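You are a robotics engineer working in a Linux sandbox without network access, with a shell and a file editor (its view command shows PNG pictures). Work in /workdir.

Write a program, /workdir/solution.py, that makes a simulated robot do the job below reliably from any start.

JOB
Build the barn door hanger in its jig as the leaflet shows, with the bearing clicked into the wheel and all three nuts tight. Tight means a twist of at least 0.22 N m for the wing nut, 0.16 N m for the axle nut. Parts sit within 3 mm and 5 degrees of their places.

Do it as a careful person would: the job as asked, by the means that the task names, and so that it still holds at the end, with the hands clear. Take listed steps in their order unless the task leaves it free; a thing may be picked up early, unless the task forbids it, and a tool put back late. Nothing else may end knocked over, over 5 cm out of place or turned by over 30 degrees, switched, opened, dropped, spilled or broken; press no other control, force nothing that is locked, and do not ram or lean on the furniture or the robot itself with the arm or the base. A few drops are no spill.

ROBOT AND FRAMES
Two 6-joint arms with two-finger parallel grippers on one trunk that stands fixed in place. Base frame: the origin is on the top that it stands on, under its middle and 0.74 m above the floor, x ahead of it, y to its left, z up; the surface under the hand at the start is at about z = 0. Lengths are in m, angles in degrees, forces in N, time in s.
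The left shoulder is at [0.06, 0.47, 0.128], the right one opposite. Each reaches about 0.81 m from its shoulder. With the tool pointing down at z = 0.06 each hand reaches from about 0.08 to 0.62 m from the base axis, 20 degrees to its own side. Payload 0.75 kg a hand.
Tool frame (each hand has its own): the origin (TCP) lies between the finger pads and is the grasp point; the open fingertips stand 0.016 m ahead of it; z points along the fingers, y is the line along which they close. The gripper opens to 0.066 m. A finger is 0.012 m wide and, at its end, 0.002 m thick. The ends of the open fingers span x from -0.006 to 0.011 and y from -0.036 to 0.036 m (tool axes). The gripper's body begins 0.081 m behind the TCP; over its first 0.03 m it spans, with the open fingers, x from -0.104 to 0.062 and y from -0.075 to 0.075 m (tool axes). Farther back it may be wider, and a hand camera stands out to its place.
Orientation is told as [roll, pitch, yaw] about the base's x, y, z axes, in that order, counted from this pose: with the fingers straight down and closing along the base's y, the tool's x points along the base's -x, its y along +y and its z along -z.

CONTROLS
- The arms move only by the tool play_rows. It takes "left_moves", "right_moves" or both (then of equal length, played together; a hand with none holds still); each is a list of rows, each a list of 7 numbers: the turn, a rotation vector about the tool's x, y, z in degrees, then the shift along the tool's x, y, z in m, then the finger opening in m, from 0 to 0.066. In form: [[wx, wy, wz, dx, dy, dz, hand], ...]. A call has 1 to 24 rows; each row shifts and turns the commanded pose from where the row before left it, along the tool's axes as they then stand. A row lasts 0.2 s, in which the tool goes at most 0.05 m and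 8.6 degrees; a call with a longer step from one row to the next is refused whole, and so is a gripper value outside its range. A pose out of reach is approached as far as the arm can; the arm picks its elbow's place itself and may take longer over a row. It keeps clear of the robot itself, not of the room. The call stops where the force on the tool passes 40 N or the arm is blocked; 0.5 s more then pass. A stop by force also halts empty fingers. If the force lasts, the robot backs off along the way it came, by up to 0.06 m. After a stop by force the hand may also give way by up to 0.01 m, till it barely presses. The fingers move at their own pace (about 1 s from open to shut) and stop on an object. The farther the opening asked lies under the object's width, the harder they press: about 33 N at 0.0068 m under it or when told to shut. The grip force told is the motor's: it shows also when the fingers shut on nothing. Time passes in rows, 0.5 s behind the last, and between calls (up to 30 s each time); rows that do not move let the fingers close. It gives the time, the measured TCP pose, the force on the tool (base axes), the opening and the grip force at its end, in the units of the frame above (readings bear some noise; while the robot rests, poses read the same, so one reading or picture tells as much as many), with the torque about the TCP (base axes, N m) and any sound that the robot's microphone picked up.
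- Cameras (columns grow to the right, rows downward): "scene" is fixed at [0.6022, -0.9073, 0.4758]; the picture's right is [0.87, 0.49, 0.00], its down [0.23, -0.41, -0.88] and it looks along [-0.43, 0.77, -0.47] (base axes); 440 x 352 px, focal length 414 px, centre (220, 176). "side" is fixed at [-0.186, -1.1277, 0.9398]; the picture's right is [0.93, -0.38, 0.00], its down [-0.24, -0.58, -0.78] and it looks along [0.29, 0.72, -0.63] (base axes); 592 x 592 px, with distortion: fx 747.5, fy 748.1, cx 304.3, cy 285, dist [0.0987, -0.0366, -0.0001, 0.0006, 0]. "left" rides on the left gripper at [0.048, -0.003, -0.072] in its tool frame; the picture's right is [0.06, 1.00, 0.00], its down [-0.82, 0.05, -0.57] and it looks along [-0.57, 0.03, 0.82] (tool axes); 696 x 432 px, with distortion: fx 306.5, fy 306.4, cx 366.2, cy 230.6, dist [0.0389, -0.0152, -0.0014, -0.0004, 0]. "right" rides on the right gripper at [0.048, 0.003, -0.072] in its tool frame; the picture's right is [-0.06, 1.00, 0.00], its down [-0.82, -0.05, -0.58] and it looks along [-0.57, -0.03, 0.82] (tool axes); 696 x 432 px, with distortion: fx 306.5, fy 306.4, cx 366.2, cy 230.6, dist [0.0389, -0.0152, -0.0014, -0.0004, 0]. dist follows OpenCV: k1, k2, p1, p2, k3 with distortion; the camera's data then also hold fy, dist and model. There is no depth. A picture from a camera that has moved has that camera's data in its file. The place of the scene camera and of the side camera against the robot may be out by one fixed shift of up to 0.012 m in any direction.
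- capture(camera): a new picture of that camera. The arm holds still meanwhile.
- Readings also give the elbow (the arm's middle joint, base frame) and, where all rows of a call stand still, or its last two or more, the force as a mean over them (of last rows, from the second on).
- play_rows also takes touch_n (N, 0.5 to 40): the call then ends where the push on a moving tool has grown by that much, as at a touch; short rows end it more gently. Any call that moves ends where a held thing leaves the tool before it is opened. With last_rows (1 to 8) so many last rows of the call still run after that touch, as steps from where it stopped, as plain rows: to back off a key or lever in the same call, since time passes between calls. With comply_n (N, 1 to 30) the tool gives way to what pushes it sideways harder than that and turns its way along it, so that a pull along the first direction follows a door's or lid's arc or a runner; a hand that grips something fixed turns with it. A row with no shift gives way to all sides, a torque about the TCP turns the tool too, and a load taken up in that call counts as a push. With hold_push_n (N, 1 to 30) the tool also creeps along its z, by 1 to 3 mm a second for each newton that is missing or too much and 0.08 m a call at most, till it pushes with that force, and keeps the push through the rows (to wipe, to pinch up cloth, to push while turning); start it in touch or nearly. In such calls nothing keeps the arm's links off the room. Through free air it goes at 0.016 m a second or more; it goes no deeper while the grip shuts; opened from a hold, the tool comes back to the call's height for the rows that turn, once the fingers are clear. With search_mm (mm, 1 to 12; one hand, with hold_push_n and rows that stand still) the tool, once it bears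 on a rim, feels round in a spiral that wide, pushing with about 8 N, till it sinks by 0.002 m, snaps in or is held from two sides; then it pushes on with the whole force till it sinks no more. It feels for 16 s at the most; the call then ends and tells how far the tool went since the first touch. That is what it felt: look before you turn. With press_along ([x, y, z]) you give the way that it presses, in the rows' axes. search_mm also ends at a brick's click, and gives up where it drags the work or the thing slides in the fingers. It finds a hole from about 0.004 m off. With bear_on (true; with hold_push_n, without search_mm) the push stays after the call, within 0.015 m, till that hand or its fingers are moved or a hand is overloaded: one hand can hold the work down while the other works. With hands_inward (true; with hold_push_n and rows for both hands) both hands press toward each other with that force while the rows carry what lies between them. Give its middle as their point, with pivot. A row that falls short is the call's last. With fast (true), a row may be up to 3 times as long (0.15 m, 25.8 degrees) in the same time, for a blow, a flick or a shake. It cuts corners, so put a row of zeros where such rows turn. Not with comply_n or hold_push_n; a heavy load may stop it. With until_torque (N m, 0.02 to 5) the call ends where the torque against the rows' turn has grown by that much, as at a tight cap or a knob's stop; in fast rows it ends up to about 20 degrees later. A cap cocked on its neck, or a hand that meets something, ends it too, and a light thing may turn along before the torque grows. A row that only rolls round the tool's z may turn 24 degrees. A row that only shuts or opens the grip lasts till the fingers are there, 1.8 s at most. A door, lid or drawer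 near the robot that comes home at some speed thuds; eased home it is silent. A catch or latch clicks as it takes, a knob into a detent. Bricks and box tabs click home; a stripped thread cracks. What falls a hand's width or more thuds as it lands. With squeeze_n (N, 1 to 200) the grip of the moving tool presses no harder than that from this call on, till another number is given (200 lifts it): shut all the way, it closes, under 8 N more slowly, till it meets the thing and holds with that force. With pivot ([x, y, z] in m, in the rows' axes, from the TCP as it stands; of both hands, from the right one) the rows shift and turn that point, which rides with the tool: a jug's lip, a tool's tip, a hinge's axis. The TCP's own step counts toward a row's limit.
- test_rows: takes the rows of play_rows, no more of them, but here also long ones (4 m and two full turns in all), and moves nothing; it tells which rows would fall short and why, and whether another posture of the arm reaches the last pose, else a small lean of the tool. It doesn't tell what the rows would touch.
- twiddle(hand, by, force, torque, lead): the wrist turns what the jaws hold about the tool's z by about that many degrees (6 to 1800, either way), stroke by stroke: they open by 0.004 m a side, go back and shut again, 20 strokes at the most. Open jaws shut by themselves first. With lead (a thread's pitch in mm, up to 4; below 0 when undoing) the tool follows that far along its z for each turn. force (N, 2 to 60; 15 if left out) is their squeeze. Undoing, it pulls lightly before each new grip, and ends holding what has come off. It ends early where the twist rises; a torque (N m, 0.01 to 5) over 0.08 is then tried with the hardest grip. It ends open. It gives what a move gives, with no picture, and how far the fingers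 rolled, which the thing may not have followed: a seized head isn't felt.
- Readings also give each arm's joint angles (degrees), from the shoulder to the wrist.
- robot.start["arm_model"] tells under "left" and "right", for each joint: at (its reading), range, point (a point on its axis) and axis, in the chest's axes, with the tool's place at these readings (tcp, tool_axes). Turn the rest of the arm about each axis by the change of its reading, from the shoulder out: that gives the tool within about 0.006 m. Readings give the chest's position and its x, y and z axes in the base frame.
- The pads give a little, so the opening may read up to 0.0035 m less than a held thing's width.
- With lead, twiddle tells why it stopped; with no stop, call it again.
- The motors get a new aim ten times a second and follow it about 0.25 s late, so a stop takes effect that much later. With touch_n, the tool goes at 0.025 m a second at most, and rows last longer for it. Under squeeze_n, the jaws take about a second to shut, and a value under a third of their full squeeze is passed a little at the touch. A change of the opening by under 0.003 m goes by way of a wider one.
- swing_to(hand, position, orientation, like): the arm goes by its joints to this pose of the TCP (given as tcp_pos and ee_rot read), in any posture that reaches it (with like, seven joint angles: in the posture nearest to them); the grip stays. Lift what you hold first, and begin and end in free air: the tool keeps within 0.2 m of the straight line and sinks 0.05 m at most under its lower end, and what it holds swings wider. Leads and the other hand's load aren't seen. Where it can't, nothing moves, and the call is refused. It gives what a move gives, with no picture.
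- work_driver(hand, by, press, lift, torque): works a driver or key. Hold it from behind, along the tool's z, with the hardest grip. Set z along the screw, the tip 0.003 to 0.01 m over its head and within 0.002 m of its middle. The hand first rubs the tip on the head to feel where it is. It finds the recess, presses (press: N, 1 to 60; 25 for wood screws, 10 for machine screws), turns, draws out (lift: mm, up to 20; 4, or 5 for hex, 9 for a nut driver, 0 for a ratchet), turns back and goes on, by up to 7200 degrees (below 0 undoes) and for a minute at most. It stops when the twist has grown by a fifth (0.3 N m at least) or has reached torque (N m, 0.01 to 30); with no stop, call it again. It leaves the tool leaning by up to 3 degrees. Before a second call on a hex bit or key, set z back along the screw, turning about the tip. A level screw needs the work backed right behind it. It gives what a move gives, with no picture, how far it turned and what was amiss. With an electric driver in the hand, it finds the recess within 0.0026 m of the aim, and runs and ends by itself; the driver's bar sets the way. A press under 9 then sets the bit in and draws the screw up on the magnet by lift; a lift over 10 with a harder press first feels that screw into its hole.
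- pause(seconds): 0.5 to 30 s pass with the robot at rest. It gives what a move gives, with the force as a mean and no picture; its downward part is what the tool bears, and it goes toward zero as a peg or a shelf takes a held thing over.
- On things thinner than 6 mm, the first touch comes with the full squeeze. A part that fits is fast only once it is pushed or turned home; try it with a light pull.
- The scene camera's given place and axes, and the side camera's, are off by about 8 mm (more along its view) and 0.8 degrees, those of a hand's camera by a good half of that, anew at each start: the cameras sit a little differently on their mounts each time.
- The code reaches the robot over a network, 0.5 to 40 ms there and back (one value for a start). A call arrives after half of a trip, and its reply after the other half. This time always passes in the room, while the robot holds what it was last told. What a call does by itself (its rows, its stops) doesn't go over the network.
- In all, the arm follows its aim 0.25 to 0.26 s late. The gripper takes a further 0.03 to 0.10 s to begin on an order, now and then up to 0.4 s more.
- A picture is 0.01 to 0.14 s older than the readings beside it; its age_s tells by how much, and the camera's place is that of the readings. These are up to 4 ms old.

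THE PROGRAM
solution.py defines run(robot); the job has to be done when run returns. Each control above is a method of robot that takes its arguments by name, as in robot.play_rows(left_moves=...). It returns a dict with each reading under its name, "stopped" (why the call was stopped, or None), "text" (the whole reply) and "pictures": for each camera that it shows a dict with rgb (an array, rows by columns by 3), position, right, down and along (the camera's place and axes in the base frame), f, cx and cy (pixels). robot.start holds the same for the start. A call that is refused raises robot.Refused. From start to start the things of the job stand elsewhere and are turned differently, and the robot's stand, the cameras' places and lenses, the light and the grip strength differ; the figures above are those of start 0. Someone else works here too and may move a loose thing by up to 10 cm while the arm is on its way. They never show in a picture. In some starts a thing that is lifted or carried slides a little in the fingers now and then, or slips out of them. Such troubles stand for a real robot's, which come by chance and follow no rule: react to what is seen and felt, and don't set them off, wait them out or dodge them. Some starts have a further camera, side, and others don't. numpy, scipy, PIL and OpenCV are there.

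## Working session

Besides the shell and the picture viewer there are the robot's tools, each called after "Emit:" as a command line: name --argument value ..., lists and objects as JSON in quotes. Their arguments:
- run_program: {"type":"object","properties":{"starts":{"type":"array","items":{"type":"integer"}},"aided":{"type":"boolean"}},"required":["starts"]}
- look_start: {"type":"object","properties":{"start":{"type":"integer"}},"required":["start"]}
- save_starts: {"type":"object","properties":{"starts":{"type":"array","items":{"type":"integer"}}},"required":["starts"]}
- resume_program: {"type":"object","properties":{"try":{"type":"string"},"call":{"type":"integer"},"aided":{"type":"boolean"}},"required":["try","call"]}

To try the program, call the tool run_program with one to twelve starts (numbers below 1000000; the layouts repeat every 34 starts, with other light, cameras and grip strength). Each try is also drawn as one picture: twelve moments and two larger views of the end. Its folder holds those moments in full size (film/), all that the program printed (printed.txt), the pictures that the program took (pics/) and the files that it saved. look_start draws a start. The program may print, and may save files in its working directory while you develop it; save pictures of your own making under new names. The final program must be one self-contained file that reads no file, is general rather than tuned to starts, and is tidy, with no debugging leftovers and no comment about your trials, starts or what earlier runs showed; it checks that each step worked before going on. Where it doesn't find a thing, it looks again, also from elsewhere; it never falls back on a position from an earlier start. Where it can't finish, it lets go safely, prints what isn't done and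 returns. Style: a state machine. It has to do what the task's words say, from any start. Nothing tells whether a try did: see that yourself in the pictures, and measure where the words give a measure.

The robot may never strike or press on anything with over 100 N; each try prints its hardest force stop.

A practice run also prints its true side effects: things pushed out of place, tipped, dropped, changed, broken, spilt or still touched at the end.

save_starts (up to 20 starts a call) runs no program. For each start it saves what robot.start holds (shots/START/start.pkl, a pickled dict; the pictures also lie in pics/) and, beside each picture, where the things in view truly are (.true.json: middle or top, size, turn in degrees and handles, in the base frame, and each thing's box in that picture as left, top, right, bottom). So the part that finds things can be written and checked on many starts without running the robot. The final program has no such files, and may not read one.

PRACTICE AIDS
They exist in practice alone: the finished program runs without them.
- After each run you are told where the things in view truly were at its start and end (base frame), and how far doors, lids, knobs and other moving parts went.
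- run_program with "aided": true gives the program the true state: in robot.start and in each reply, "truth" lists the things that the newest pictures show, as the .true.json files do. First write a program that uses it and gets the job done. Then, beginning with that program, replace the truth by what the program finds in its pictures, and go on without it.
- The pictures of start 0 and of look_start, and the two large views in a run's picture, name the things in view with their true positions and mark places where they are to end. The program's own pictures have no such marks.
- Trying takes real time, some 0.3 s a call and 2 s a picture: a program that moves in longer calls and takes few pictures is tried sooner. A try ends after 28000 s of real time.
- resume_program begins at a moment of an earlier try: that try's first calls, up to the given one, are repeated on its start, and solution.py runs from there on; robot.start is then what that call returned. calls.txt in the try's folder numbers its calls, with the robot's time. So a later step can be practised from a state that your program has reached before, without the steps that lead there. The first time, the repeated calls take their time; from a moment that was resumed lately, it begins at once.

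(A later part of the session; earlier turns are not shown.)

```bash
cd /workdir && cat src/30_things.py src/40_finding.py
```

```text
# ------------------------------------------------------------------ things

@dataclass(frozen=True)
class Stud:
    x: float
    radius: float
    top: float

    def tubes(self, above=0.0):
        """Its shank and its narrower end, with heights counted from a given one."""
        radius, top = self.radius / MM, (self.top - above) / MM
        return (-1, radius, -99, top - 2.7), (-1, radius - 0.95, top - 2.7, top)


# The jig's frame lies on the bench under the strap's middle, with x toward the axle.
STUDS = (Stud(-104.3 * MM, 4 * MM, 51 * MM), Stud(-24.3 * MM, 4 * MM, 51 * MM), Stud(107.3 * MM, 5 * MM, 65 * MM))
STRAP_TOP = 17 * MM
POCKET = (129.5 * MM, 20.65 * MM)
BOARD = (160.2 * MM, 49.85 * MM)
JIG_HALF = (185 * MM, 50 * MM)
RIDGE_TOP = 13 * MM
BLOCK_HALF = (20 * MM, 30 * MM)
JIG_EDGES = np.vstack([rectangle(*POCKET, 16.7 * MM, 1),
                       rectangle(150.5 * MM, 39.87 * MM, 16.7 * MM, -1, 0.3),
                       rectangle(*BOARD, 12 * MM, -1, 0.7)])
STILE_HOLES = (-20 * MM, 60 * MM)
STILE_HALF = (115 * MM, 26.9 * MM)


def rims(*circles):
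    """Outline of circles round the z axis, each given as radius and height in millimetres."""
    return np.vstack([circle(r * MM, z * MM, count=int(24 + 1.5 * r)) for r, z in circles])


def unhidden(outline, eye, tubes):
    """The points of an outline that an eye sees past tubes (inner and outer radius, bottom, top, in millimetres)."""
    places = outline[:, :3]
    rays = (eye - places) / (eye[2] - places[:, 2:])
    probes = places[:, None] / MM + rays[:, None] * np.arange(0.25, 50, 0.5)[:, None]
    radius, z = norm(probes[..., :2], axis=-1), probes[..., 2]
    hidden = np.zeros(len(outline), bool)
    for inner, outer, bottom, top in tubes:
        hidden |= ((inner < radius) & (radius < outer) & (bottom < z) & (z < top)).any(1)
    return outline[~hidden]


def wing_edges():
    return np.vstack([line([end * 12.5 * MM, side * 1.5 * MM, 19.3 * MM],
                           [end * 18 * MM, side * 1.5 * MM, 19.3 * MM], 6, weight=0.5)
                      for end in (-1, 1) for side in (-1, 1)])


@dataclass(frozen=True, eq=False)
class Kind:
    """A sort of part. Its frame lies in the middle of its underside."""
    name: str
    radius: float
    height: float
    width: float            # between the fingers
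    tip: float              # height of the fingertips when they hold it
    ahead: float            # where its middle lies along the tool's x when it is held
    edges: np.ndarray
    tubes: tuple = ()

    @property
    def half(self):
        """Half the length and width of what it covers."""
        return STILE_HALF if self is STILE else (self.radius, self.width / 2)

    def outline(self, view, pose, others=()):
        """The edges that a picture shows of the part at a pose, with other tubes on the same axis."""
        return unhidden(self.edges, carry(inv(pose), view.pose[:3, 3]), self.tubes + others)

    def solid(self):
        """Points whose hull encloses the part."""
        if self is STILE:
            return lattice(span(STILE_HALF[0], 11.5 * MM), [-STILE_HALF[1], STILE_HALF[1]], [0, self.height])
        body = rims(*[(outer, z) for _, outer, *ends in self.tubes for z in ends])[:, :3]
        return np.vstack([body, lattice([-self.radius, self.radius], [-2 * MM, 2 * MM], [self.height / 2, self.height])])


STILE = Kind("door stile", 118 * MM, 19 * MM, 54 * MM, 4 * MM, 3 * MM,
             np.vstack([rectangle(*STILE_HALF, 19 * MM, weight=0.5)]
                       + [circle(4.85 * MM, 19 * MM, x, polarity=1) for x in STILE_HOLES]))
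WING_NUT = Kind("wing nut", 19.5 * MM, 20 * MM, 15.5 * MM, 3 * MM, 1 * MM,
                np.vstack([rims((4.25, 10), (7.1, 10), (4.25, 0), (7.9, 0)), wing_edges()]), ((4.25, 7.1, 0, 10),))
SPACER = Kind("spacer", 9 * MM, 10 * MM, 18 * MM, 3 * MM, 3 * MM,
              rims((5.4, 10), (9.3, 10), (5.4, 0), (9.3, 0)), ((5.4, 9.3, 0, 10),))
WHEEL = Kind("roller wheel", 30 * MM, 16 * MM, 60 * MM, 2 * MM, 3 * MM,
             rims((15.6, 16), (29.6, 16), (29.6, 0), (5.7, 9), (5.7, 0)), ((5.7, 29.6, 0, 9), (15.6, 29.6, 9, 16)))
BEARING = Kind("ball bearing", 15 * MM, 9 * MM, 30 * MM, 4 * MM, 3 * MM,
               rims((5.65, 9), (7.25, 9), (13, 9), (15, 9), (5.65, 0), (15, 0)), ((5.65, 15, 0, 9),))
WASHER = Kind("washer", 11 * MM, 3 * MM, 22 * MM, -1.5 * MM, 3 * MM,
              rims((5.7, 3), (11, 3), (5.7, 0), (11, 0)), ((5.7, 11, 0, 3),))
AXLE_NUT = Kind("axle nut", 14.7 * MM, 14 * MM, 29.5 * MM, 3 * MM, 1 * MM,
                rims((5.55, 14), (14.5, 14), (5.55, 0), (14.8, 0)), ((5.55, 14.5, 0, 14),))
KINDS = (STILE, WING_NUT, SPACER, WHEEL, BEARING, WASHER, AXLE_NUT)


@dataclass(eq=False)
class Part:
    """A part that lies loose."""
    kind: Kind
    pose: np.ndarray
    likeness: float = 1.0


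@dataclass(frozen=True, eq=False)
class Step:
    """One part of the leaflet's order, and its place in the jig."""
    name: str
    kind: Kind
    studs: tuple
    x: float
    seat: float             # height of its underside in the end
    let_go: float           # height at which the fingers let go of it
    lead: float = 0.0       # of a nut's thread

    @property
    def top(self):
        return STUDS[self.studs[0]].top


STEPS = (Step("door stile", STILE, (0, 1), STUDS[0].x - STILE_HOLES[0], 17 * MM, 19 * MM),
         Step("outer wing nut", WING_NUT, (0,), STUDS[0].x, 36 * MM, 36 * MM, 1.25 * MM),
         Step("inner wing nut", WING_NUT, (1,), STUDS[1].x, 36 * MM, 36 * MM, 1.25 * MM),
         Step("spacer", SPACER, (2,), STUDS[2].x, 17 * MM, 20 * MM),
         Step("roller wheel", WHEEL, (2,), STUDS[2].x, 27 * MM, 30 * MM),
         Step("ball bearing", BEARING, (2,), STUDS[2].x, 36 * MM, 41.5 * MM),
         Step("washer", WASHER, (2,), STUDS[2].x, 45 * MM, 49.5 * MM),
         Step("axle nut", AXLE_NUT, (2,), STUDS[2].x, 48.5 * MM, 48.5 * MM, 1.5 * MM))


def stud_outline(view, jig, stud, foot=STRAP_TOP):
    """A stud's top, foot and flanks as a picture shows them."""
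    eye = carry(inv(jig @ shift(stud.x)), view.pose[:3, 3])
    (_, radius, _, shoulder), (_, end, _, top) = stud.tubes()
    far_rim = rims((radius, shoulder))
    far_rim = far_rim[far_rim[:, :2] @ eye[:2] < 0]
    parts = [unhidden(np.vstack([rims((end, top), (radius, foot / MM)), far_rim]), eye, stud.tubes())]
    for side in (-1, 1):
        angle = np.arctan2(eye[1], eye[0]) + side * np.arccos(min(stud.radius / norm(eye[:2]), 1))
        flank = stud.radius * np.array([np.cos(angle), np.sin(angle)])
        parts.append(line([*flank, shoulder * MM], [*flank, foot], 6))
    return np.vstack(parts) + stud.x * np.eye(8)[0]


def jig_outline(view, jig):
    return np.vstack([JIG_EDGES] + [stud_outline(view, jig, stud) for stud in STUDS])


def align_jig(view, jig, search=50 * MM, turn=6 * DEG, step=2 * MM):
    """Score and rough pose of the empty jig in a picture: a dark strap in a pale frame."""
    half, bench = BOARD, view.arm.bench.mean()
    x, y = np.meshgrid(span(half[0], step), span(half[1], step))
    pocket = np.float32((abs(x) < POCKET[0]) & (abs(y) < POCKET[1]))
    best = (-np.inf, jig)
    for angle in span(turn, step / POCKET[0]):
        turned = jig @ spin(angle)
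        colour, shown = view.plan(turned @ shift(z=STRAP_TOP), half[0] + search, half[1] + search, step)
        shade = np.clip(np.log((colour.mean(-1) + 1) / bench), -0.6, 0.3)
        score = (cv2.matchTemplate(np.float32((-shade - 0.2) * shown), pocket, cv2.TM_CCORR)
                 + cv2.matchTemplate(np.float32((shade - 0.1) * shown), 1 - pocket, cv2.TM_CCORR))
        row, column = np.array(np.unravel_index(score.argmax(), score.shape)) - np.array(score.shape) // 2
        best = max(best, (score.max(), turned @ shift(column * step, row * step)), key=lambda pair: pair[0])
    return best[0] / pocket.size, best[1]


def fit_jig(view, jig):
    """Exact pose of the jig in a picture, from one that is right to a few millimetres."""
    pocket = fit(view, JIG_EDGES[:104], jig, doubt(6, 8, 2.5, 1.5), (14, 11, 8, 6))
    outline = jig_outline(view, pocket.pose)
    sides = fit(view, outline, pocket.pose, doubt(6, 8, 3, 2), (7, 5, 3))
    shifts = lattice(span(15 * MM, 0.5 * MM), [0], [0])
    along = shifts[match(view, outline[abs(outline[:, 3]) < 0.9], sides.pose, shifts, 1.5).argmax()]
    return fit(view, outline, sides.pose @ make_pose(along), doubt(6, 8, 3, 2), (5, 3, 2, 2))


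def finger_corners(opening, side):
    """Corners of a finger's silhouette in the tool's frame: inner edge, tip, outer edge."""
    corners = np.array([[-21.35, 5.5, -39.3], [-1.35, -0.05, 15.7], [8.58, -0.05, 15.7],
                        [8.58, 1.77, 15.7], [14.58, 15.0, -14.3]]) * MM
    return (corners + [0, opening / 2, 0]) * [1, side, 1]


def fit_mount(picture, mount, opening):
    """Where a hand's camera truly sits in the tool's frame, from how it sees the fingers."""
    edges = []
    for side in (1, -1):
        corners = finger_corners(opening, side)
        for a, b, count in ((1, 0, 22), (2, 1, 6), (4, 3, 18)):
            edges.append(line(*corners[[b, a][::side]], count, polarity=1))
    outline, view = np.vstack(edges), View(picture, mount)
    shifts = lattice(span(12 * MM, 1.2 * MM), span(12 * MM, 1.2 * MM), span(20 * MM, 2 * MM)) @ mount[:3, :3].T
    start = make_pose(shifts[match(view, outline, np.eye(4), shifts, blur=3).argmax()])
    found = fit(view, outline, start, doubt(10, 10, 0.4, 0.4), (10, 6, 3, 2))
    return inv(found.pose) @ mount, found.support


def hide_fingers(view, tool, opening):
    for side in (1, -1):
        pixels = view.project(carry(tool, finger_corners(opening, side)))
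        low = pixels[1] + 3 * (pixels[0] - pixels[1])
        view.hide(np.vstack([low, pixels[1:], pixels[4] + [side * 60, 8], pixels[4] + [side * 500, -10],
                             low + [side * 500, 0]]))


def wing_turn(view, pose, within=90 * DEG):
    return max((pose @ spin(angle) for angle in span(within, 2 * DEG)),
               key=lambda turned: match(view, wing_edges(), turned, np.zeros((1, 3)))[0])


def refine(view, kind, pose, search=6 * MM):
    """Exact pose of a part that lies level near the given pose."""
    size = view.pixel_size(pose[:3, 3])
    for reach, step in ((search, max(size, search / 14)), (3 * size, size / 2)):
        shifts = lattice(span(reach, step), span(reach, step), [0])
        turns = [pose @ spin(a) for a in (span(4 * DEG, 0.5 * DEG) if kind is STILE else [0])]
        outline = kind.outline(view, pose)
        scores = np.array([match(view, outline, turned, shifts, max(0.8, 0.7 * step / size)) for turned in turns])
        turn, best = np.unravel_index(scores.argmax(), scores.shape)
        pose = turns[turn] @ make_pose(shifts[best])
        if kind is WING_NUT:
            pose = wing_turn(view, pose)
    return fit(view, kind.outline(view, pose), pose, doubt(3, 1, 0.1, 3 if kind in (STILE, WING_NUT) else 0.01), (2, 2))


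def refine_held(view, kind, tool, hold):
    """Exact pose of a part between the fingers, where it may have slid."""
    pose = tool @ hold
    shifts = lattice(span(5 * MM, 0.2 * MM), span(1 * MM, 0.2 * MM), [0]) @ hold[:3, :3] * [1, 1, 0]
    pose = pose @ make_pose(shifts[match(view, kind.outline(view, pose), pose, shifts).argmax()])
    if kind is WING_NUT:
        pose = wing_turn(view, pose, 30 * DEG)
    return fit(view, kind.outline(view, pose), pose, doubt(3, 0.1, 0.01, 5 if kind in (STILE, WING_NUT) else 0.01), (2, 2))
# ---------------------------------------------------------- finding things

def bench_colour(views):
    """The commonest colour between an arm and the middle of the bench."""
    between = shift(0.2, views[0].arm.shoulder[1] / 2)
    plans = [view.plan(between, 0.15, 0.2, 5 * MM) for view in views]
    return np.median(np.vstack([colour[shown] for colour, shown in plans]), 0)


def tints(colour, bench):
    """Lightness, redness and blueness against the bench."""
    ratio = np.log(colour + 4) - np.log(bench + 4)
    return ratio.mean(-1), ratio[..., 0] - ratio[..., 1], ratio[..., 2] - ratio[..., 1]


def bare_bench(view, pose, half, step):
    colour, shown = view.plan(pose, half, half, step)
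    light, red, blue = tints(colour, view.arm.bench)
    return shown & (abs(light) < 0.4) & (abs(red) < 0.06) & (abs(blue) < 0.09)


def find_jig(views):
    """The picture that shows the jig best, and the jig's rough pose in it, either way round."""
    found = [(*align_jig(view, levelled(view.pose, 0), 0.4, 90 * DEG, 7 * MM), view) for view in views]
    score, jig, view = max(found, key=lambda entry: entry[0])
    return view, align_jig(view, jig)[1]


def right_way_round(view, jig):
    """The jig's pose or its half turn, whichever has its studs where the picture shows them."""
    def score(pose):
        studs = np.vstack([stud_outline(view, pose, stud) for stud in STUDS])
        return match(view, studs, pose, lattice(span(3 * MM, 0.5 * MM), span(2 * MM, 0.5 * MM), [0])).max()

    return max(jig, jig @ spin(np.pi), key=score)


def block_turn(view, pose):
    """The washer's pose turned so that its x runs along the ridge of the block under it."""
    outline = np.vstack([rectangle(20 * MM, 7 * MM, 0), rectangle(*BLOCK_HALF, -9 * MM)])
    shifts = lattice(span(2 * MM, 1 * MM), span(2 * MM, 1 * MM), [0])
    return max((pose @ spin(angle) for angle in span(90 * DEG, 2 * DEG)),
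               key=lambda turned: match(view, outline, turned, shifts, 1.2).max())


def sight_studs(view, jig, step, mounted):
    """The jig's pose in a close picture, made to fit a step's studs above all; None if they don't show."""
    free = view.free.copy()
    for done in mounted:
        view.hide_solid(carry(jig @ shift(done.x, 0, done.seat), done.kind.solid()))
    edges = fit(view, JIG_EDGES, jig, doubt(2, 1, 0.3, 0.3), (7, 5, 3, 2))
    view.free = free
    foot = max([STRAP_TOP] + [done.seat + done.kind.edges[0, 2] for done in mounted if step.studs[0] in done.studs])
    outline = np.vstack([stud_outline(view, edges.pose, STUDS[i], foot) for i in step.studs])
    shifts = lattice(span(2.4 * MM, 0.2 * MM), span(2.4 * MM, 0.2 * MM), [0])
    scores = match(view, outline, edges.pose, shifts) * (1 - (norm(shifts, axis=1) / (6 * MM))**2)
    studs = fit(view, outline, edges.pose @ make_pose(shifts[scores.argmax()]), doubt(1, 0.05, 0.01, 0.01), (2, 2))
    return studs.pose if studs.support > 0.35 else edges.pose if edges.support > 0.4 else None


def find_on_stud(view, jig, step):
    """A step's part on its studs, at whatever height, or None."""
    kind, seat = step.kind, jig @ shift(step.x, 0, step.seat)
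    play = span(0.6 * MM, 0.3 * MM)
    shifts, best = lattice(play, play, span(2 * MM, 0.5 * MM)), (-1, None, None)
    for height in np.arange(0, step.top - step.seat, 4 * MM):
        pose = seat @ shift(z=height)
        outline = kind.outline(view, pose, STUDS[step.studs[0]].tubes(step.seat + height))
        scores = match(view, outline, pose, shifts)
        best = max(best, (scores.max(), outline, pose @ make_pose(shifts[scores.argmax()])), key=lambda entry: entry[0])
    _, outline, pose = best
    found = fit(view, outline, wing_turn(view, pose) if kind is WING_NUT else pose,
                doubt(0.3, 1, 0.01, 3 if kind is WING_NUT else 0.3), (2, 2))
    return found if found.support > 0.33 else None
```

```bash
cd /workdir && cat src/50_arm.py src/60_room.py
```

```text
# -------------------------------------------------------------------- arms

class Trouble(Exception):
    """A step did not go as planned."""


OPEN = 0.066


class Arm:
    """One arm with its camera. Poses are true ones: the readings with the joints' errors taken out."""

    ERROR_DOUBT = np.r_[np.array([1.5, 1, 1, 3, 2, 2, 0.4, 0.4]) * DEG, 1.5 * MM]

    def __init__(self, robot, side):
        self.robot, self.side = robot, side
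        self.inward = 1 if side == "right" else -1
        self.shoulder = np.array(robot.start["arm_model"][side]["point"][1]) + robot.start["chest position"]
        self.errors = np.zeros(9)
        self.mount = None
        self.grip = OPEN
        self.slack = np.zeros(6)
        self.heard = ""
        self.bench = None
        self.read(robot.start)

    def read(self, reply):
        self.reply = {key: value for key, value in reply.items() if key != "pictures"}
        turn = Rotation.from_euler("xyz", self.reading("ee_rot"), degrees=True).as_matrix()
        self.told = make_pose(self.reading("tcp_pos"), turn) @ FINGERS_DOWN
        self.joints = inverse(self.shoulder, self.told)

    def reading(self, name):
        return np.array(self.reply[f"{self.side}_{name}"], float)

    @property
    def opening(self):
        return float(self.reading("opening"))

    @property
    def push(self):
        return self.reading("contact_force")[2]

    @property
    def pose(self):
        return self.true_pose(self.joints, self.errors)

    @staticmethod
    def joint_errors(joints, errors):
        """Fixed offsets of the six joints, and the sag of shoulder and elbow."""
        forearm = np.sin(joints[1] + joints[2])
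        return errors[:6] + [0, errors[6] * (0.7 * np.sin(joints[1] + 0.2) + 0.5 * forearm), errors[7] * forearm, 0, 0, 0]

    def true_pose(self, joints, errors):
        return shift(z=errors[8]) @ forward(self.shoulder, joints + self.joint_errors(joints, errors))

    def joints_for(self, pose):
        joints = inverse(self.shoulder, shift(z=-self.errors[8]) @ pose)
        return joints - self.joint_errors(joints - self.errors[:6], self.errors)

    def reaches(self, pose):
        joints = self.joints_for(pose)
        return bool((joints > JOINT_LOW).all() and (joints < JOINT_HIGH).all())

    def stretch(self, pose):
        """Distance of the wrist from the shoulder."""
        return norm(pose[:3, 3] - pose[:3, 2] * HAND - self.shoulder)

    def heading(self, pose):
        offset = pose[:2, 3] - self.shoulder[:2]
        return np.arctan2(offset[1], offset[0])

    def polar(self, pose):
        """A tool pose as heading and radius about the shoulder, height, roll, and lean about two axes."""
        local = spin(-self.heading(pose)) @ shift(*-self.shoulder[:2]) @ pose @ FINGERS_DOWN
        lean = np.cross([0, 0, 1], local[:3, 2]) / np.sinc(lean_of(local) / np.pi)
        roll = -yaw_of(from_step([0, 0, 0, *-lean]) @ local)
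        return np.array([self.heading(pose), local[0, 3], local[2, 3], roll, *lean[:2]])

    def from_polar(self, heading, radius, z, roll=0.0, lean_x=0.0, lean_y=0.0):
        return (shift(*self.shoulder[:2]) @ spin(heading) @ from_step([radius, 0, z, lean_x, lean_y, 0])
                @ spin(-roll) @ FINGERS_DOWN)

    def friction_band(self):
        """How far each joint's aim must lead before the joint moves."""
        reach = norm(self.told[:2, 3] - self.shoulder[:2])
        return np.array([0.2, 0.05 + 1.25 * reach, 0.4, 0.15, 0.08, 0.15]) * DEG

    def rows(self, poses):
        rows = []
        for before, after in zip(poses, poses[1:]):
            step = to_step(inv(before) @ after)
            if norm(step[:3]) > 0.049 or norm(step[3:]) > 8.5 * DEG:
                rows += self.rows([before, before @ from_step(step / 2), after])
            else:
                rows.append([*(step[3:] / DEG), *step[:3], self.grip])
        return rows

    def allows(self, poses):
        """Asks the robot whether the arm gets through these poses without meeting the robot itself."""
        some = [poses[i] for i in np.unique(np.linspace(0, len(poses) - 1, 22).round().astype(int))]
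        told = [self.told] + [forward(self.shoulder, self.joints_for(pose)) for pose in some]
        steps = [to_step(inv(before) @ after) for before, after in zip(told, told[1:])]
        rows = np.array([[*(step[3:] / DEG), *step[:3], self.grip] for step in steps]).tolist()
        return "every row is in reach" in self.robot.test_rows(**{f"{self.side}_moves": rows})["text"]

    def play(self, rows, **options):
        """Plays rows; returns why they were stopped, if they were."""
        for first in range(0, len(rows), 24):
            moves = {f"{self.side}_moves": np.array(rows[first:first + 24], float).tolist()}
            self.read(self.robot.play_rows(**moves, **options))
            self.heard += str(self.reply.get("heard") or "")
            if self.reply["stopped"]:
                self.slack = np.zeros(6)
                return self.reply["stopped"]
        return None

    def play_through(self, rows, **options):
        stopped = self.play(rows, **options)
        if stopped:
            raise Trouble(stopped)

    def shift_row(self, change=(0, 0, 0)):
        """A row that shifts the aim by a vector given in the base's axes."""
        return [0, 0, 0, *(self.pose[:3, :3].T @ change), self.grip]

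    def follow(self, poses, pace=0.04):
        """Moves through a list of poses, taking up the friction's slack at the outset."""
        way = [self.joints] + [self.joints_for(pose) for pose in poses]
        band, first = self.friction_band(), way[1] - way[0]
        lead = np.where(abs(first) > 0.04 * DEG, np.sign(first) * band - self.slack, 0)
        aims = [self.told]
        for before, after in zip(way, way[1:]):
            step = to_step(inv(forward(self.shoulder, before)) @ forward(self.shoulder, after))
            turn = max(norm(step[3:]), abs(after - before).max() / 2)
            count = int(max(norm(step[:3]) / pace, turn / (7.8 * DEG))) + 1
            aims += [forward(self.shoulder, joints + lead) for joints in np.linspace(before, after, count + 1)[1:]]
        self.play_through(self.rows(aims))
        band, last = self.friction_band(), self.joints - way[-2]
        rest = np.clip(self.slack + lead + way[-1] - self.joints, -band, band)
        self.slack = np.where(abs(last) > 0.15 * DEG, np.sign(last) * band, rest)

    def move(self, pose, pace=0.03):
        """Moves the tool in a straight line."""
        start = self.pose
        step = to_step(inv(start) @ pose)
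        count = int(max(norm(step[:3]) / 0.03, norm(step[3:]) / (15 * DEG))) + 1
        self.follow([start @ from_step(step * k / count) for k in range(1, count + 1)], pace)

    def rise(self, height, pace=0.02):
        if height > 1 * MM:
            self.move(shift(z=height) @ self.pose, pace)

    def nudge(self, change):
        """Shifts the tool a little without turning its aim, allowing for the slack of each joint."""
        start, band = self.joints, self.friction_band()
        slope = np.array([to_step(inv(self.told) @ forward(self.shoulder, start + d))
                          for d in np.eye(6) * 1e-6]).T / 1e-6
        per_shift = inv(slope)[:, :3]
        wanted = self.pose[:3, :3].T @ change
        aim = wanted.copy()
        for _ in range(40):
            lead = self.slack + per_shift @ aim
            aim += 0.5 * (wanted - slope[:3] @ (lead - np.clip(lead, -band, band)))
        aim = wanted + np.clip(aim - wanted, -14 * MM, 14 * MM)
        self.play_through([[0, 0, 0, *aim, self.grip]])
        self.slack = np.clip(self.slack + per_shift @ aim - (self.joints - start), -band, band)

    def sink(self, place, stride=8 * MM, load=5, steer=2 * MM):
        """Goes on down to a place in ever smaller steps, steering sideways; False if something bears it first."""
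        free = self.push
        for count in range(40):
            miss = place - self.pose[:3, 3]
            if miss[2] > -0.6 * MM:
                return True
            drop = np.clip(-0.5 * miss[2], 1.2 * MM, stride)
            self.nudge(np.r_[np.clip(0.75 * miss[:2], -steer, steer), -drop])
            if count < 2 and (place - self.pose[:3, 3] - miss)[2] > 0.75 * drop:
                free = max(free, self.push)
            if self.push > max(free, 3) + load:
                return False
        return False

    def ease(self, distance=2.5 * MM):
        """Takes the push off by raising the aim; the joints' friction keeps the tool where it is."""
        self.play_through([self.shift_row([0, 0, distance])])

        self.grip = float(np.clip(opening, 0, OPEN))
        self.play([self.shift_row()] * 2)

    def holds(self, kind):
        return self.grip == 0 and -4 * MM < self.opening - kind.width < 3 * MM

    def look(self):
        """A picture of this hand's camera, taken at rest, with the fingers masked."""
        self.play([self.shift_row()])
        picture = self.robot.capture(camera=self.side)["pictures"][self.side]
        view = View(picture, self.pose @ self.mount)
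        view.arm, view.joints = self, self.joints
        hide_fingers(view, self.pose, self.opening)
        return view

    def correct(self, view):
        """Gives an earlier picture the camera pose that the newest calibration makes of it."""
        view.pose = self.true_pose(view.joints, self.errors) @ self.mount


class Calibration:
    """Finds the jig's pose and both arms' joint errors from all sightings of the jig."""

    def __init__(self, arms, jig):
        self.arms, self.jig, self.sightings = arms, jig, []

    def add(self, view, found):
        """Notes a fit of the jig in a picture."""
        noise = np.diag(doubt(0.5, 0.5, 0.12, 0.12)**2)
        spread = inv(found.information + np.diag(doubt(100, 100, 30, 30)**-2)) + noise
        if not self.sightings:
            self.jig = levelled(found.pose, 0)
        seen = view.arm.mount @ inv(view.pose) @ found.pose
        self.sightings.append((view.arm, view.joints, seen, np.linalg.cholesky(inv(spread)).T))

    def solve(self):
        def unpack(values):
            errors = {arm: values[3 + 9 * i:12 + 9 * i] for i, arm in enumerate(self.arms)}
            return shift(*values[:2]) @ spin(values[2]), errors

        def misses(values):
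            jig, errors = unpack(values)
            return np.array([scale @ to_step(inv(arm.true_pose(joints, errors[arm]) @ seen) @ jig)
                             for arm, joints, seen, scale in self.sightings])

        values = np.concatenate([self.jig[:2, 3], [yaw_of(self.jig)]] + [arm.errors for arm in self.arms])
        prior = np.r_[0, 0, 0, np.tile(Arm.ERROR_DOUBT**-2, len(self.arms))]
        error = misses(values)
        slope = np.array([(misses(values + d) - error).ravel() for d in np.eye(len(values)) * 1e-6]).T / 1e-6
        for tolerance in (1e6, 100, 10, 4, 4):
            weight = np.repeat(1 / (1 + (error**2).mean(1) / tolerance), 6)
            values = values - np.linalg.solve(slope.T @ (slope * weight[:, None]) + np.diag(prior),
                                              slope.T @ (weight * error.ravel()) + prior * values)
            error = misses(values)
        self.jig, errors = unpack(values)
        for arm in self.arms:
            arm.errors = errors[arm]
        return np.sqrt((error**2).mean(1))
# ------------------------------------------------- the room and ways in it

POLE = np.array([[0.005, 0, 0.03], [-0.17, 0, 0.5]])
HAND_BALLS = np.array([[0, 0, -0.04, 0.04], [0, 0.04, -0.1, 0.037], [0, -0.04, -0.1, 0.037], [0.03, 0, -0.095, 0.033],
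                       [-0.093, 0, -0.12, 0.035], [0, 0, -0.17, 0.04], [0, 0, -0.22, 0.04]])
LONGEST_STRETCH = 0.596
TALL = 0.28                 # nothing on the bench stands higher
HOVER = 40 * MM
RELAY_COST = 4
MAP_HALF, MAP_STEP = 0.9, 0.01


class Room:
    """What is known of the bench: the jig, the loose parts, and where something tall may stand."""

    def __init__(self, arms):
        self.arms = arms
        self.jig = None
        self.parts = []
        self.bare = self.open = None

    def chart(self, views):
        """Maps the distance to anything that is not bare bench, and to any large patch of that."""
        def distances(blocked):
            outside, inside = (cv2.distanceTransform(np.uint8(mask), cv2.DIST_L2, 5) for mask in (~blocked, blocked))
            return (outside - inside) * MAP_STEP

        covered = ~np.any([bare_bench(view, np.eye(4), MAP_HALF, MAP_STEP) for view in views], 0)
        x, y = np.meshgrid(span(MAP_HALF, MAP_STEP), span(MAP_HALF, MAP_STEP))
        cells = np.stack([x, y, 0 * x], -1)
        known = (gap_to_box(self.jig, JIG_HALF, cells) < 0.03) | (norm(cells, axis=-1) < 0.1)
        for arm in self.arms:
            known |= norm((cells - arm.shoulder)[..., :2], axis=-1) < 0.14
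        disc = cv2.getStructuringElement(cv2.MORPH_ELLIPSE, (9, 9))
        self.bare = distances(covered)
        self.open = distances(cv2.morphologyEx(np.uint8(covered & ~known), cv2.MORPH_OPEN, disc) > 0)

    @staticmethod
    def read_map(chart, points):
        return lookup(chart, (points[:, :2] + MAP_HALF) / MAP_STEP)

    def risk(self, pose):
        """How near a hand at this pose comes to the pole, the arms' feet, tall things and the bench."""
        centres, radii = carry(pose, HAND_BALLS[:, :3]), HAND_BALLS[:, 3]
        pole = gap_to_rod(*POLE, centres) - np.interp(centres[:, 2], [0.06, 0.14], [0.05, 0.028]) - radii
        feet = np.min([gap_to_rod(arm.shoulder * [1, 1, 0], arm.shoulder, centres) for arm in self.arms], 0)
        tall = np.maximum(self.read_map(self.open, centres), centres[:, 2] - TALL) - radii
        low = (centres[:, 2] - radii)[1:] - 0.05 * (gap_to_box(self.jig, JIG_HALF, centres[1:]) < 0.02)
        gaps = np.r_[pole - 0.03, feet - 0.06 - radii, np.maximum(tall, -0.05) / 2, low - 0.035]
        return np.square(np.minimum(gaps, 0) / 0.015).sum()

    def gaps(self, points, skip=None):
        """Level distance of points from the jig and the loose parts."""
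        boxes = [(self.jig, BOARD), (self.jig, (JIG_HALF[0], 12 * MM))]
        boxes += [(part.pose, BLOCK_HALF if part.kind is WASHER else part.kind.half)
                  for part in self.parts if part is not skip]
        return np.min([gap_to_box(pose, half, points) for pose, half in boxes], 0)

    def headroom(self, point, radius):
        """The height at which a thing of that radius passes over all that lies round a point."""
        gap = gap_to_box(self.jig, (0.115, 0), point) - radius
        return np.interp(gap, [0.04, 0.09], [80 * MM, 42 * MM])

    def route(self, arm, goal, hang=FINGERTIP, radius=0.05):
        """Poses that lead round the shoulder to a goal, for a tool with something hanging under it."""
        start, end = arm.polar(arm.pose), arm.polar(goal)
        ways = [self.way(arm, [start, end], hang, radius)]
        for via in (0.36, 0.27):
            corners = [np.r_[corner[0], np.clip(corner[1], 0.22, via), corner[2:]] for corner in (start, end)]
            ways.append(self.way(arm, [start, *corners, end], hang, radius))
        return min(ways, key=lambda way: max(map(self.risk, way)) + 0.01 * len(way)) + [goal]

    def way(self, arm, corners, hang, radius):
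        scales = np.array([0.08, 0.038, 0.038, 7.5 * DEG, 6 * DEG, 6 * DEG])
        legs = [np.linspace(a, b, int((abs(b - a) / scales).max()) + 1, endpoint=False)
                for a, b in zip(corners, corners[1:])]
        poses = []
        for polar in np.vstack(legs + [corners[-1]]):
            polar[2] = max(polar[2], hang + self.headroom(arm.from_polar(*polar)[:3, 3], radius))
            while arm.stretch(arm.from_polar(*polar)) > LONGEST_STRETCH:
                polar[1] -= 2 * MM
            poses.append(arm.from_polar(*polar))
        return poses


@dataclass
class Option:
    """A tool pose for some purpose, and how awkward it is."""
    cost: float
    arm: Arm
    pose: np.ndarray
    stroke: float = 0.0     # how far the wrist may roll from it


def ranked(options):
    return sorted(options, key=lambda option: option.cost)


def awkwardness(room, arm, pose):
    """Infinite beyond the arm's reach; else it grows near obstacles, at full stretch and with the wrist's roll."""
    joints, stretch = arm.joints_for(pose), arm.stretch(pose)
    if stretch > LONGEST_STRETCH or (joints < JOINT_LOW).any() or (joints > JOINT_HIGH).any():
        return np.inf
    return room.risk(pose) + (max(stretch - 0.57, 0) / 0.026)**2 + 0.08 * abs(joints[5])


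def viewpoints(room, arm, target, distance, yaw):
    """Tool poses from which the hand's camera sees a point, as near to a distance and yaw as can be."""
    sight = np.array([-np.sin(17 * DEG), 0, np.cos(17 * DEG)])
    heading = arm.heading(make_pose(target))
    options = []
    for lean, turn, farther in product(np.arange(5) * 12 * DEG, span(180 * DEG, 30 * DEG), (0, 0.05, 0.12, 0.2)):
        pose = (make_pose(target) @ spin(heading) @ pitch(-lean) @ spin(yaw + turn - heading) @ FINGERS_DOWN
                @ make_pose(-arm.mount[:3, 3] - (distance + farther) * sight))
        if pose[2, 3] > 0.095:
            options.append(Option(awkwardness(room, arm, pose) + lean + abs(turn) + 6 * farther, arm, pose))
    return ranked(option for option in options if option.cost < 12)


def grasp_pose(part, turn, lean):
    """The tool round a part, turned against it and leaning about the line along which the fingers close."""
    kind = part.kind
    return (part.pose @ shift(z=kind.tip + 3 * MM * abs(np.sin(lean))) @ spin(turn) @ FINGERS_DOWN @ pitch(lean)
            @ shift(-kind.ahead, 0, -FINGERTIP))


def approach_opening(kind):
    return min(OPEN, kind.width + 16 * MM)


def grasps(room, arm, part):
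    kind = part.kind
    if kind in (STILE, WING_NUT):
        turns = [0, np.pi]
    elif kind is WASHER and part.pose[2, 3] > 0:
        turns = np.add.outer([0, np.pi], span(20 * DEG, 10 * DEG)).ravel()
    else:
        turns = np.arange(24) * 15 * DEG
    reach = approach_opening(kind) / 2
    fingers = lattice([-5 * MM, 11 * MM], [-reach - 8 * MM, -reach, reach, reach + 8 * MM], [FINGERTIP])
    options = []
    for turn, lean in product(turns, span(40 * DEG, 10 * DEG)):
        pose = grasp_pose(part, turn, lean)
        cost = max(awkwardness(room, arm, pose), awkwardness(room, arm, pose @ shift(z=-HOVER)))
        if cost < np.inf:
            crowding = np.clip(5 * MM - room.gaps(carry(pose, fingers), part), 0, 15 * MM).sum() / (8 * MM)
            askew = 3 * abs(wrap(turn, np.pi)) if kind is WASHER else 0
            options.append(Option(cost + crowding + askew + 5 * abs(lean), arm, pose))
    return ranked(options)


def beside(tool, step, hold):
    """From a tool pose that has the held part on its studs, one from which the camera sees past the part."""
    aside = shift(-step.kind.width / 2 - 2 * MM)
    if step.kind is STILE:
        aside = shift(carry(hold, [STILE_HOLES[0], 0, 0])[0] - 20 * MM, -50 * MM)
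    change = (tool @ aside)[:3, 3] - tool[:3, 3]
    return shift(*change[:2], 20 * MM) @ tool


def mounts(room, arm, step, hold):
    """Tool poses that bring a held part over its studs; for a nut, each is the outset of a stroke."""
    place = room.jig @ shift(step.x, 0, step.top)
    if step.lead and lean_of(hold) > 4 * DEG:
        return []
    if step.kind is STILE:
        poses = [place @ inv(hold)]
    else:
        straight = arm.polar(place @ inv(hold))[3]
        poses = [place @ spin(straight - roll) @ inv(hold) for roll in span(160 * DEG, 10 * DEG)]
    costs = [awkwardness(room, arm, shift(z=12 * MM) @ pose) for pose in poses]
    strokes = {WING_NUT: [22], AXLE_NUT: [30, 24, 18, 12, 6]}.get(step.kind, [0])
    options = []
    for i, pose in enumerate(poses):
        looking = awkwardness(room, arm, beside(pose, step, hold)) if costs[i] < np.inf else np.inf
        options += [Option(max(looking, *costs[i:i + count + 1]) + 0.04 * (strokes[0] - count), arm, pose,
                           count * 10 * DEG) for count in strokes if i + count < len(poses)]
    return ranked(option for option in options if option.cost < 12)


def picks(room, step, part):
    """Grasps of a part, each with the cost of mounting it or else of setting it down on the way."""
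    options = []
    for arm in room.arms:
        for grasp in grasps(room, arm, part)[:6]:
            onward = mounts(room, arm, step, inv(grasp.pose) @ part.pose)
            options.append(Option(grasp.cost + min([RELAY_COST] + [o.cost for o in onward[:1]]), arm, grasp.pose))
    return ranked(options)


def relays(room, arm, step, hold):
    """Tool poses that set a held part down on bare bench where it can be taken up well for its step."""
    kind, held = step.kind, arm.pose @ hold
    place = room.jig @ shift(step.x)
    taker = min(room.arms, key=lambda one: one.stretch(place @ FINGERS_DOWN))
    outline = lattice(span(kind.half[0], kind.half[0] / 4), span(kind.half[1], kind.half[1]), [0])
    options = []
    for x, y in lattice(span(0.6, 0.03), span(0.6, 0.03)):
        radius = norm([x, y] - taker.shoulder[:2])
        if not 0.2 < radius < 0.555 or norm([x, y] - arm.shoulder[:2]) > 0.7:
            continue
        for yaw in np.arange(12) * 30 * DEG:
            spot = shift(x, y) @ spin(yaw)
            points = carry(spot, outline)
            gap = min(room.gaps(points).min(), room.read_map(room.bare, points).min() + 0.01)
            if gap > 0.02:
                taking = min(awkwardness(room, taker, grasp_pose(Part(kind, spot), turn, 0)) for turn in (0, np.pi))
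                cost = (awkwardness(room, arm, shift(z=HOVER) @ spot @ inv(hold)) + taking + 0.03 / gap
                        + 2 * apart(spot, held))
                options.append(Option(cost, arm, spot @ inv(hold)))
    best = ranked(option for option in options if option.cost < np.inf)[:12]
    for option in best:
        option.cost += min([20] + [pick.cost for pick in picks(room, step, Part(kind, option.pose @ hold))])
    return ranked(best)
```

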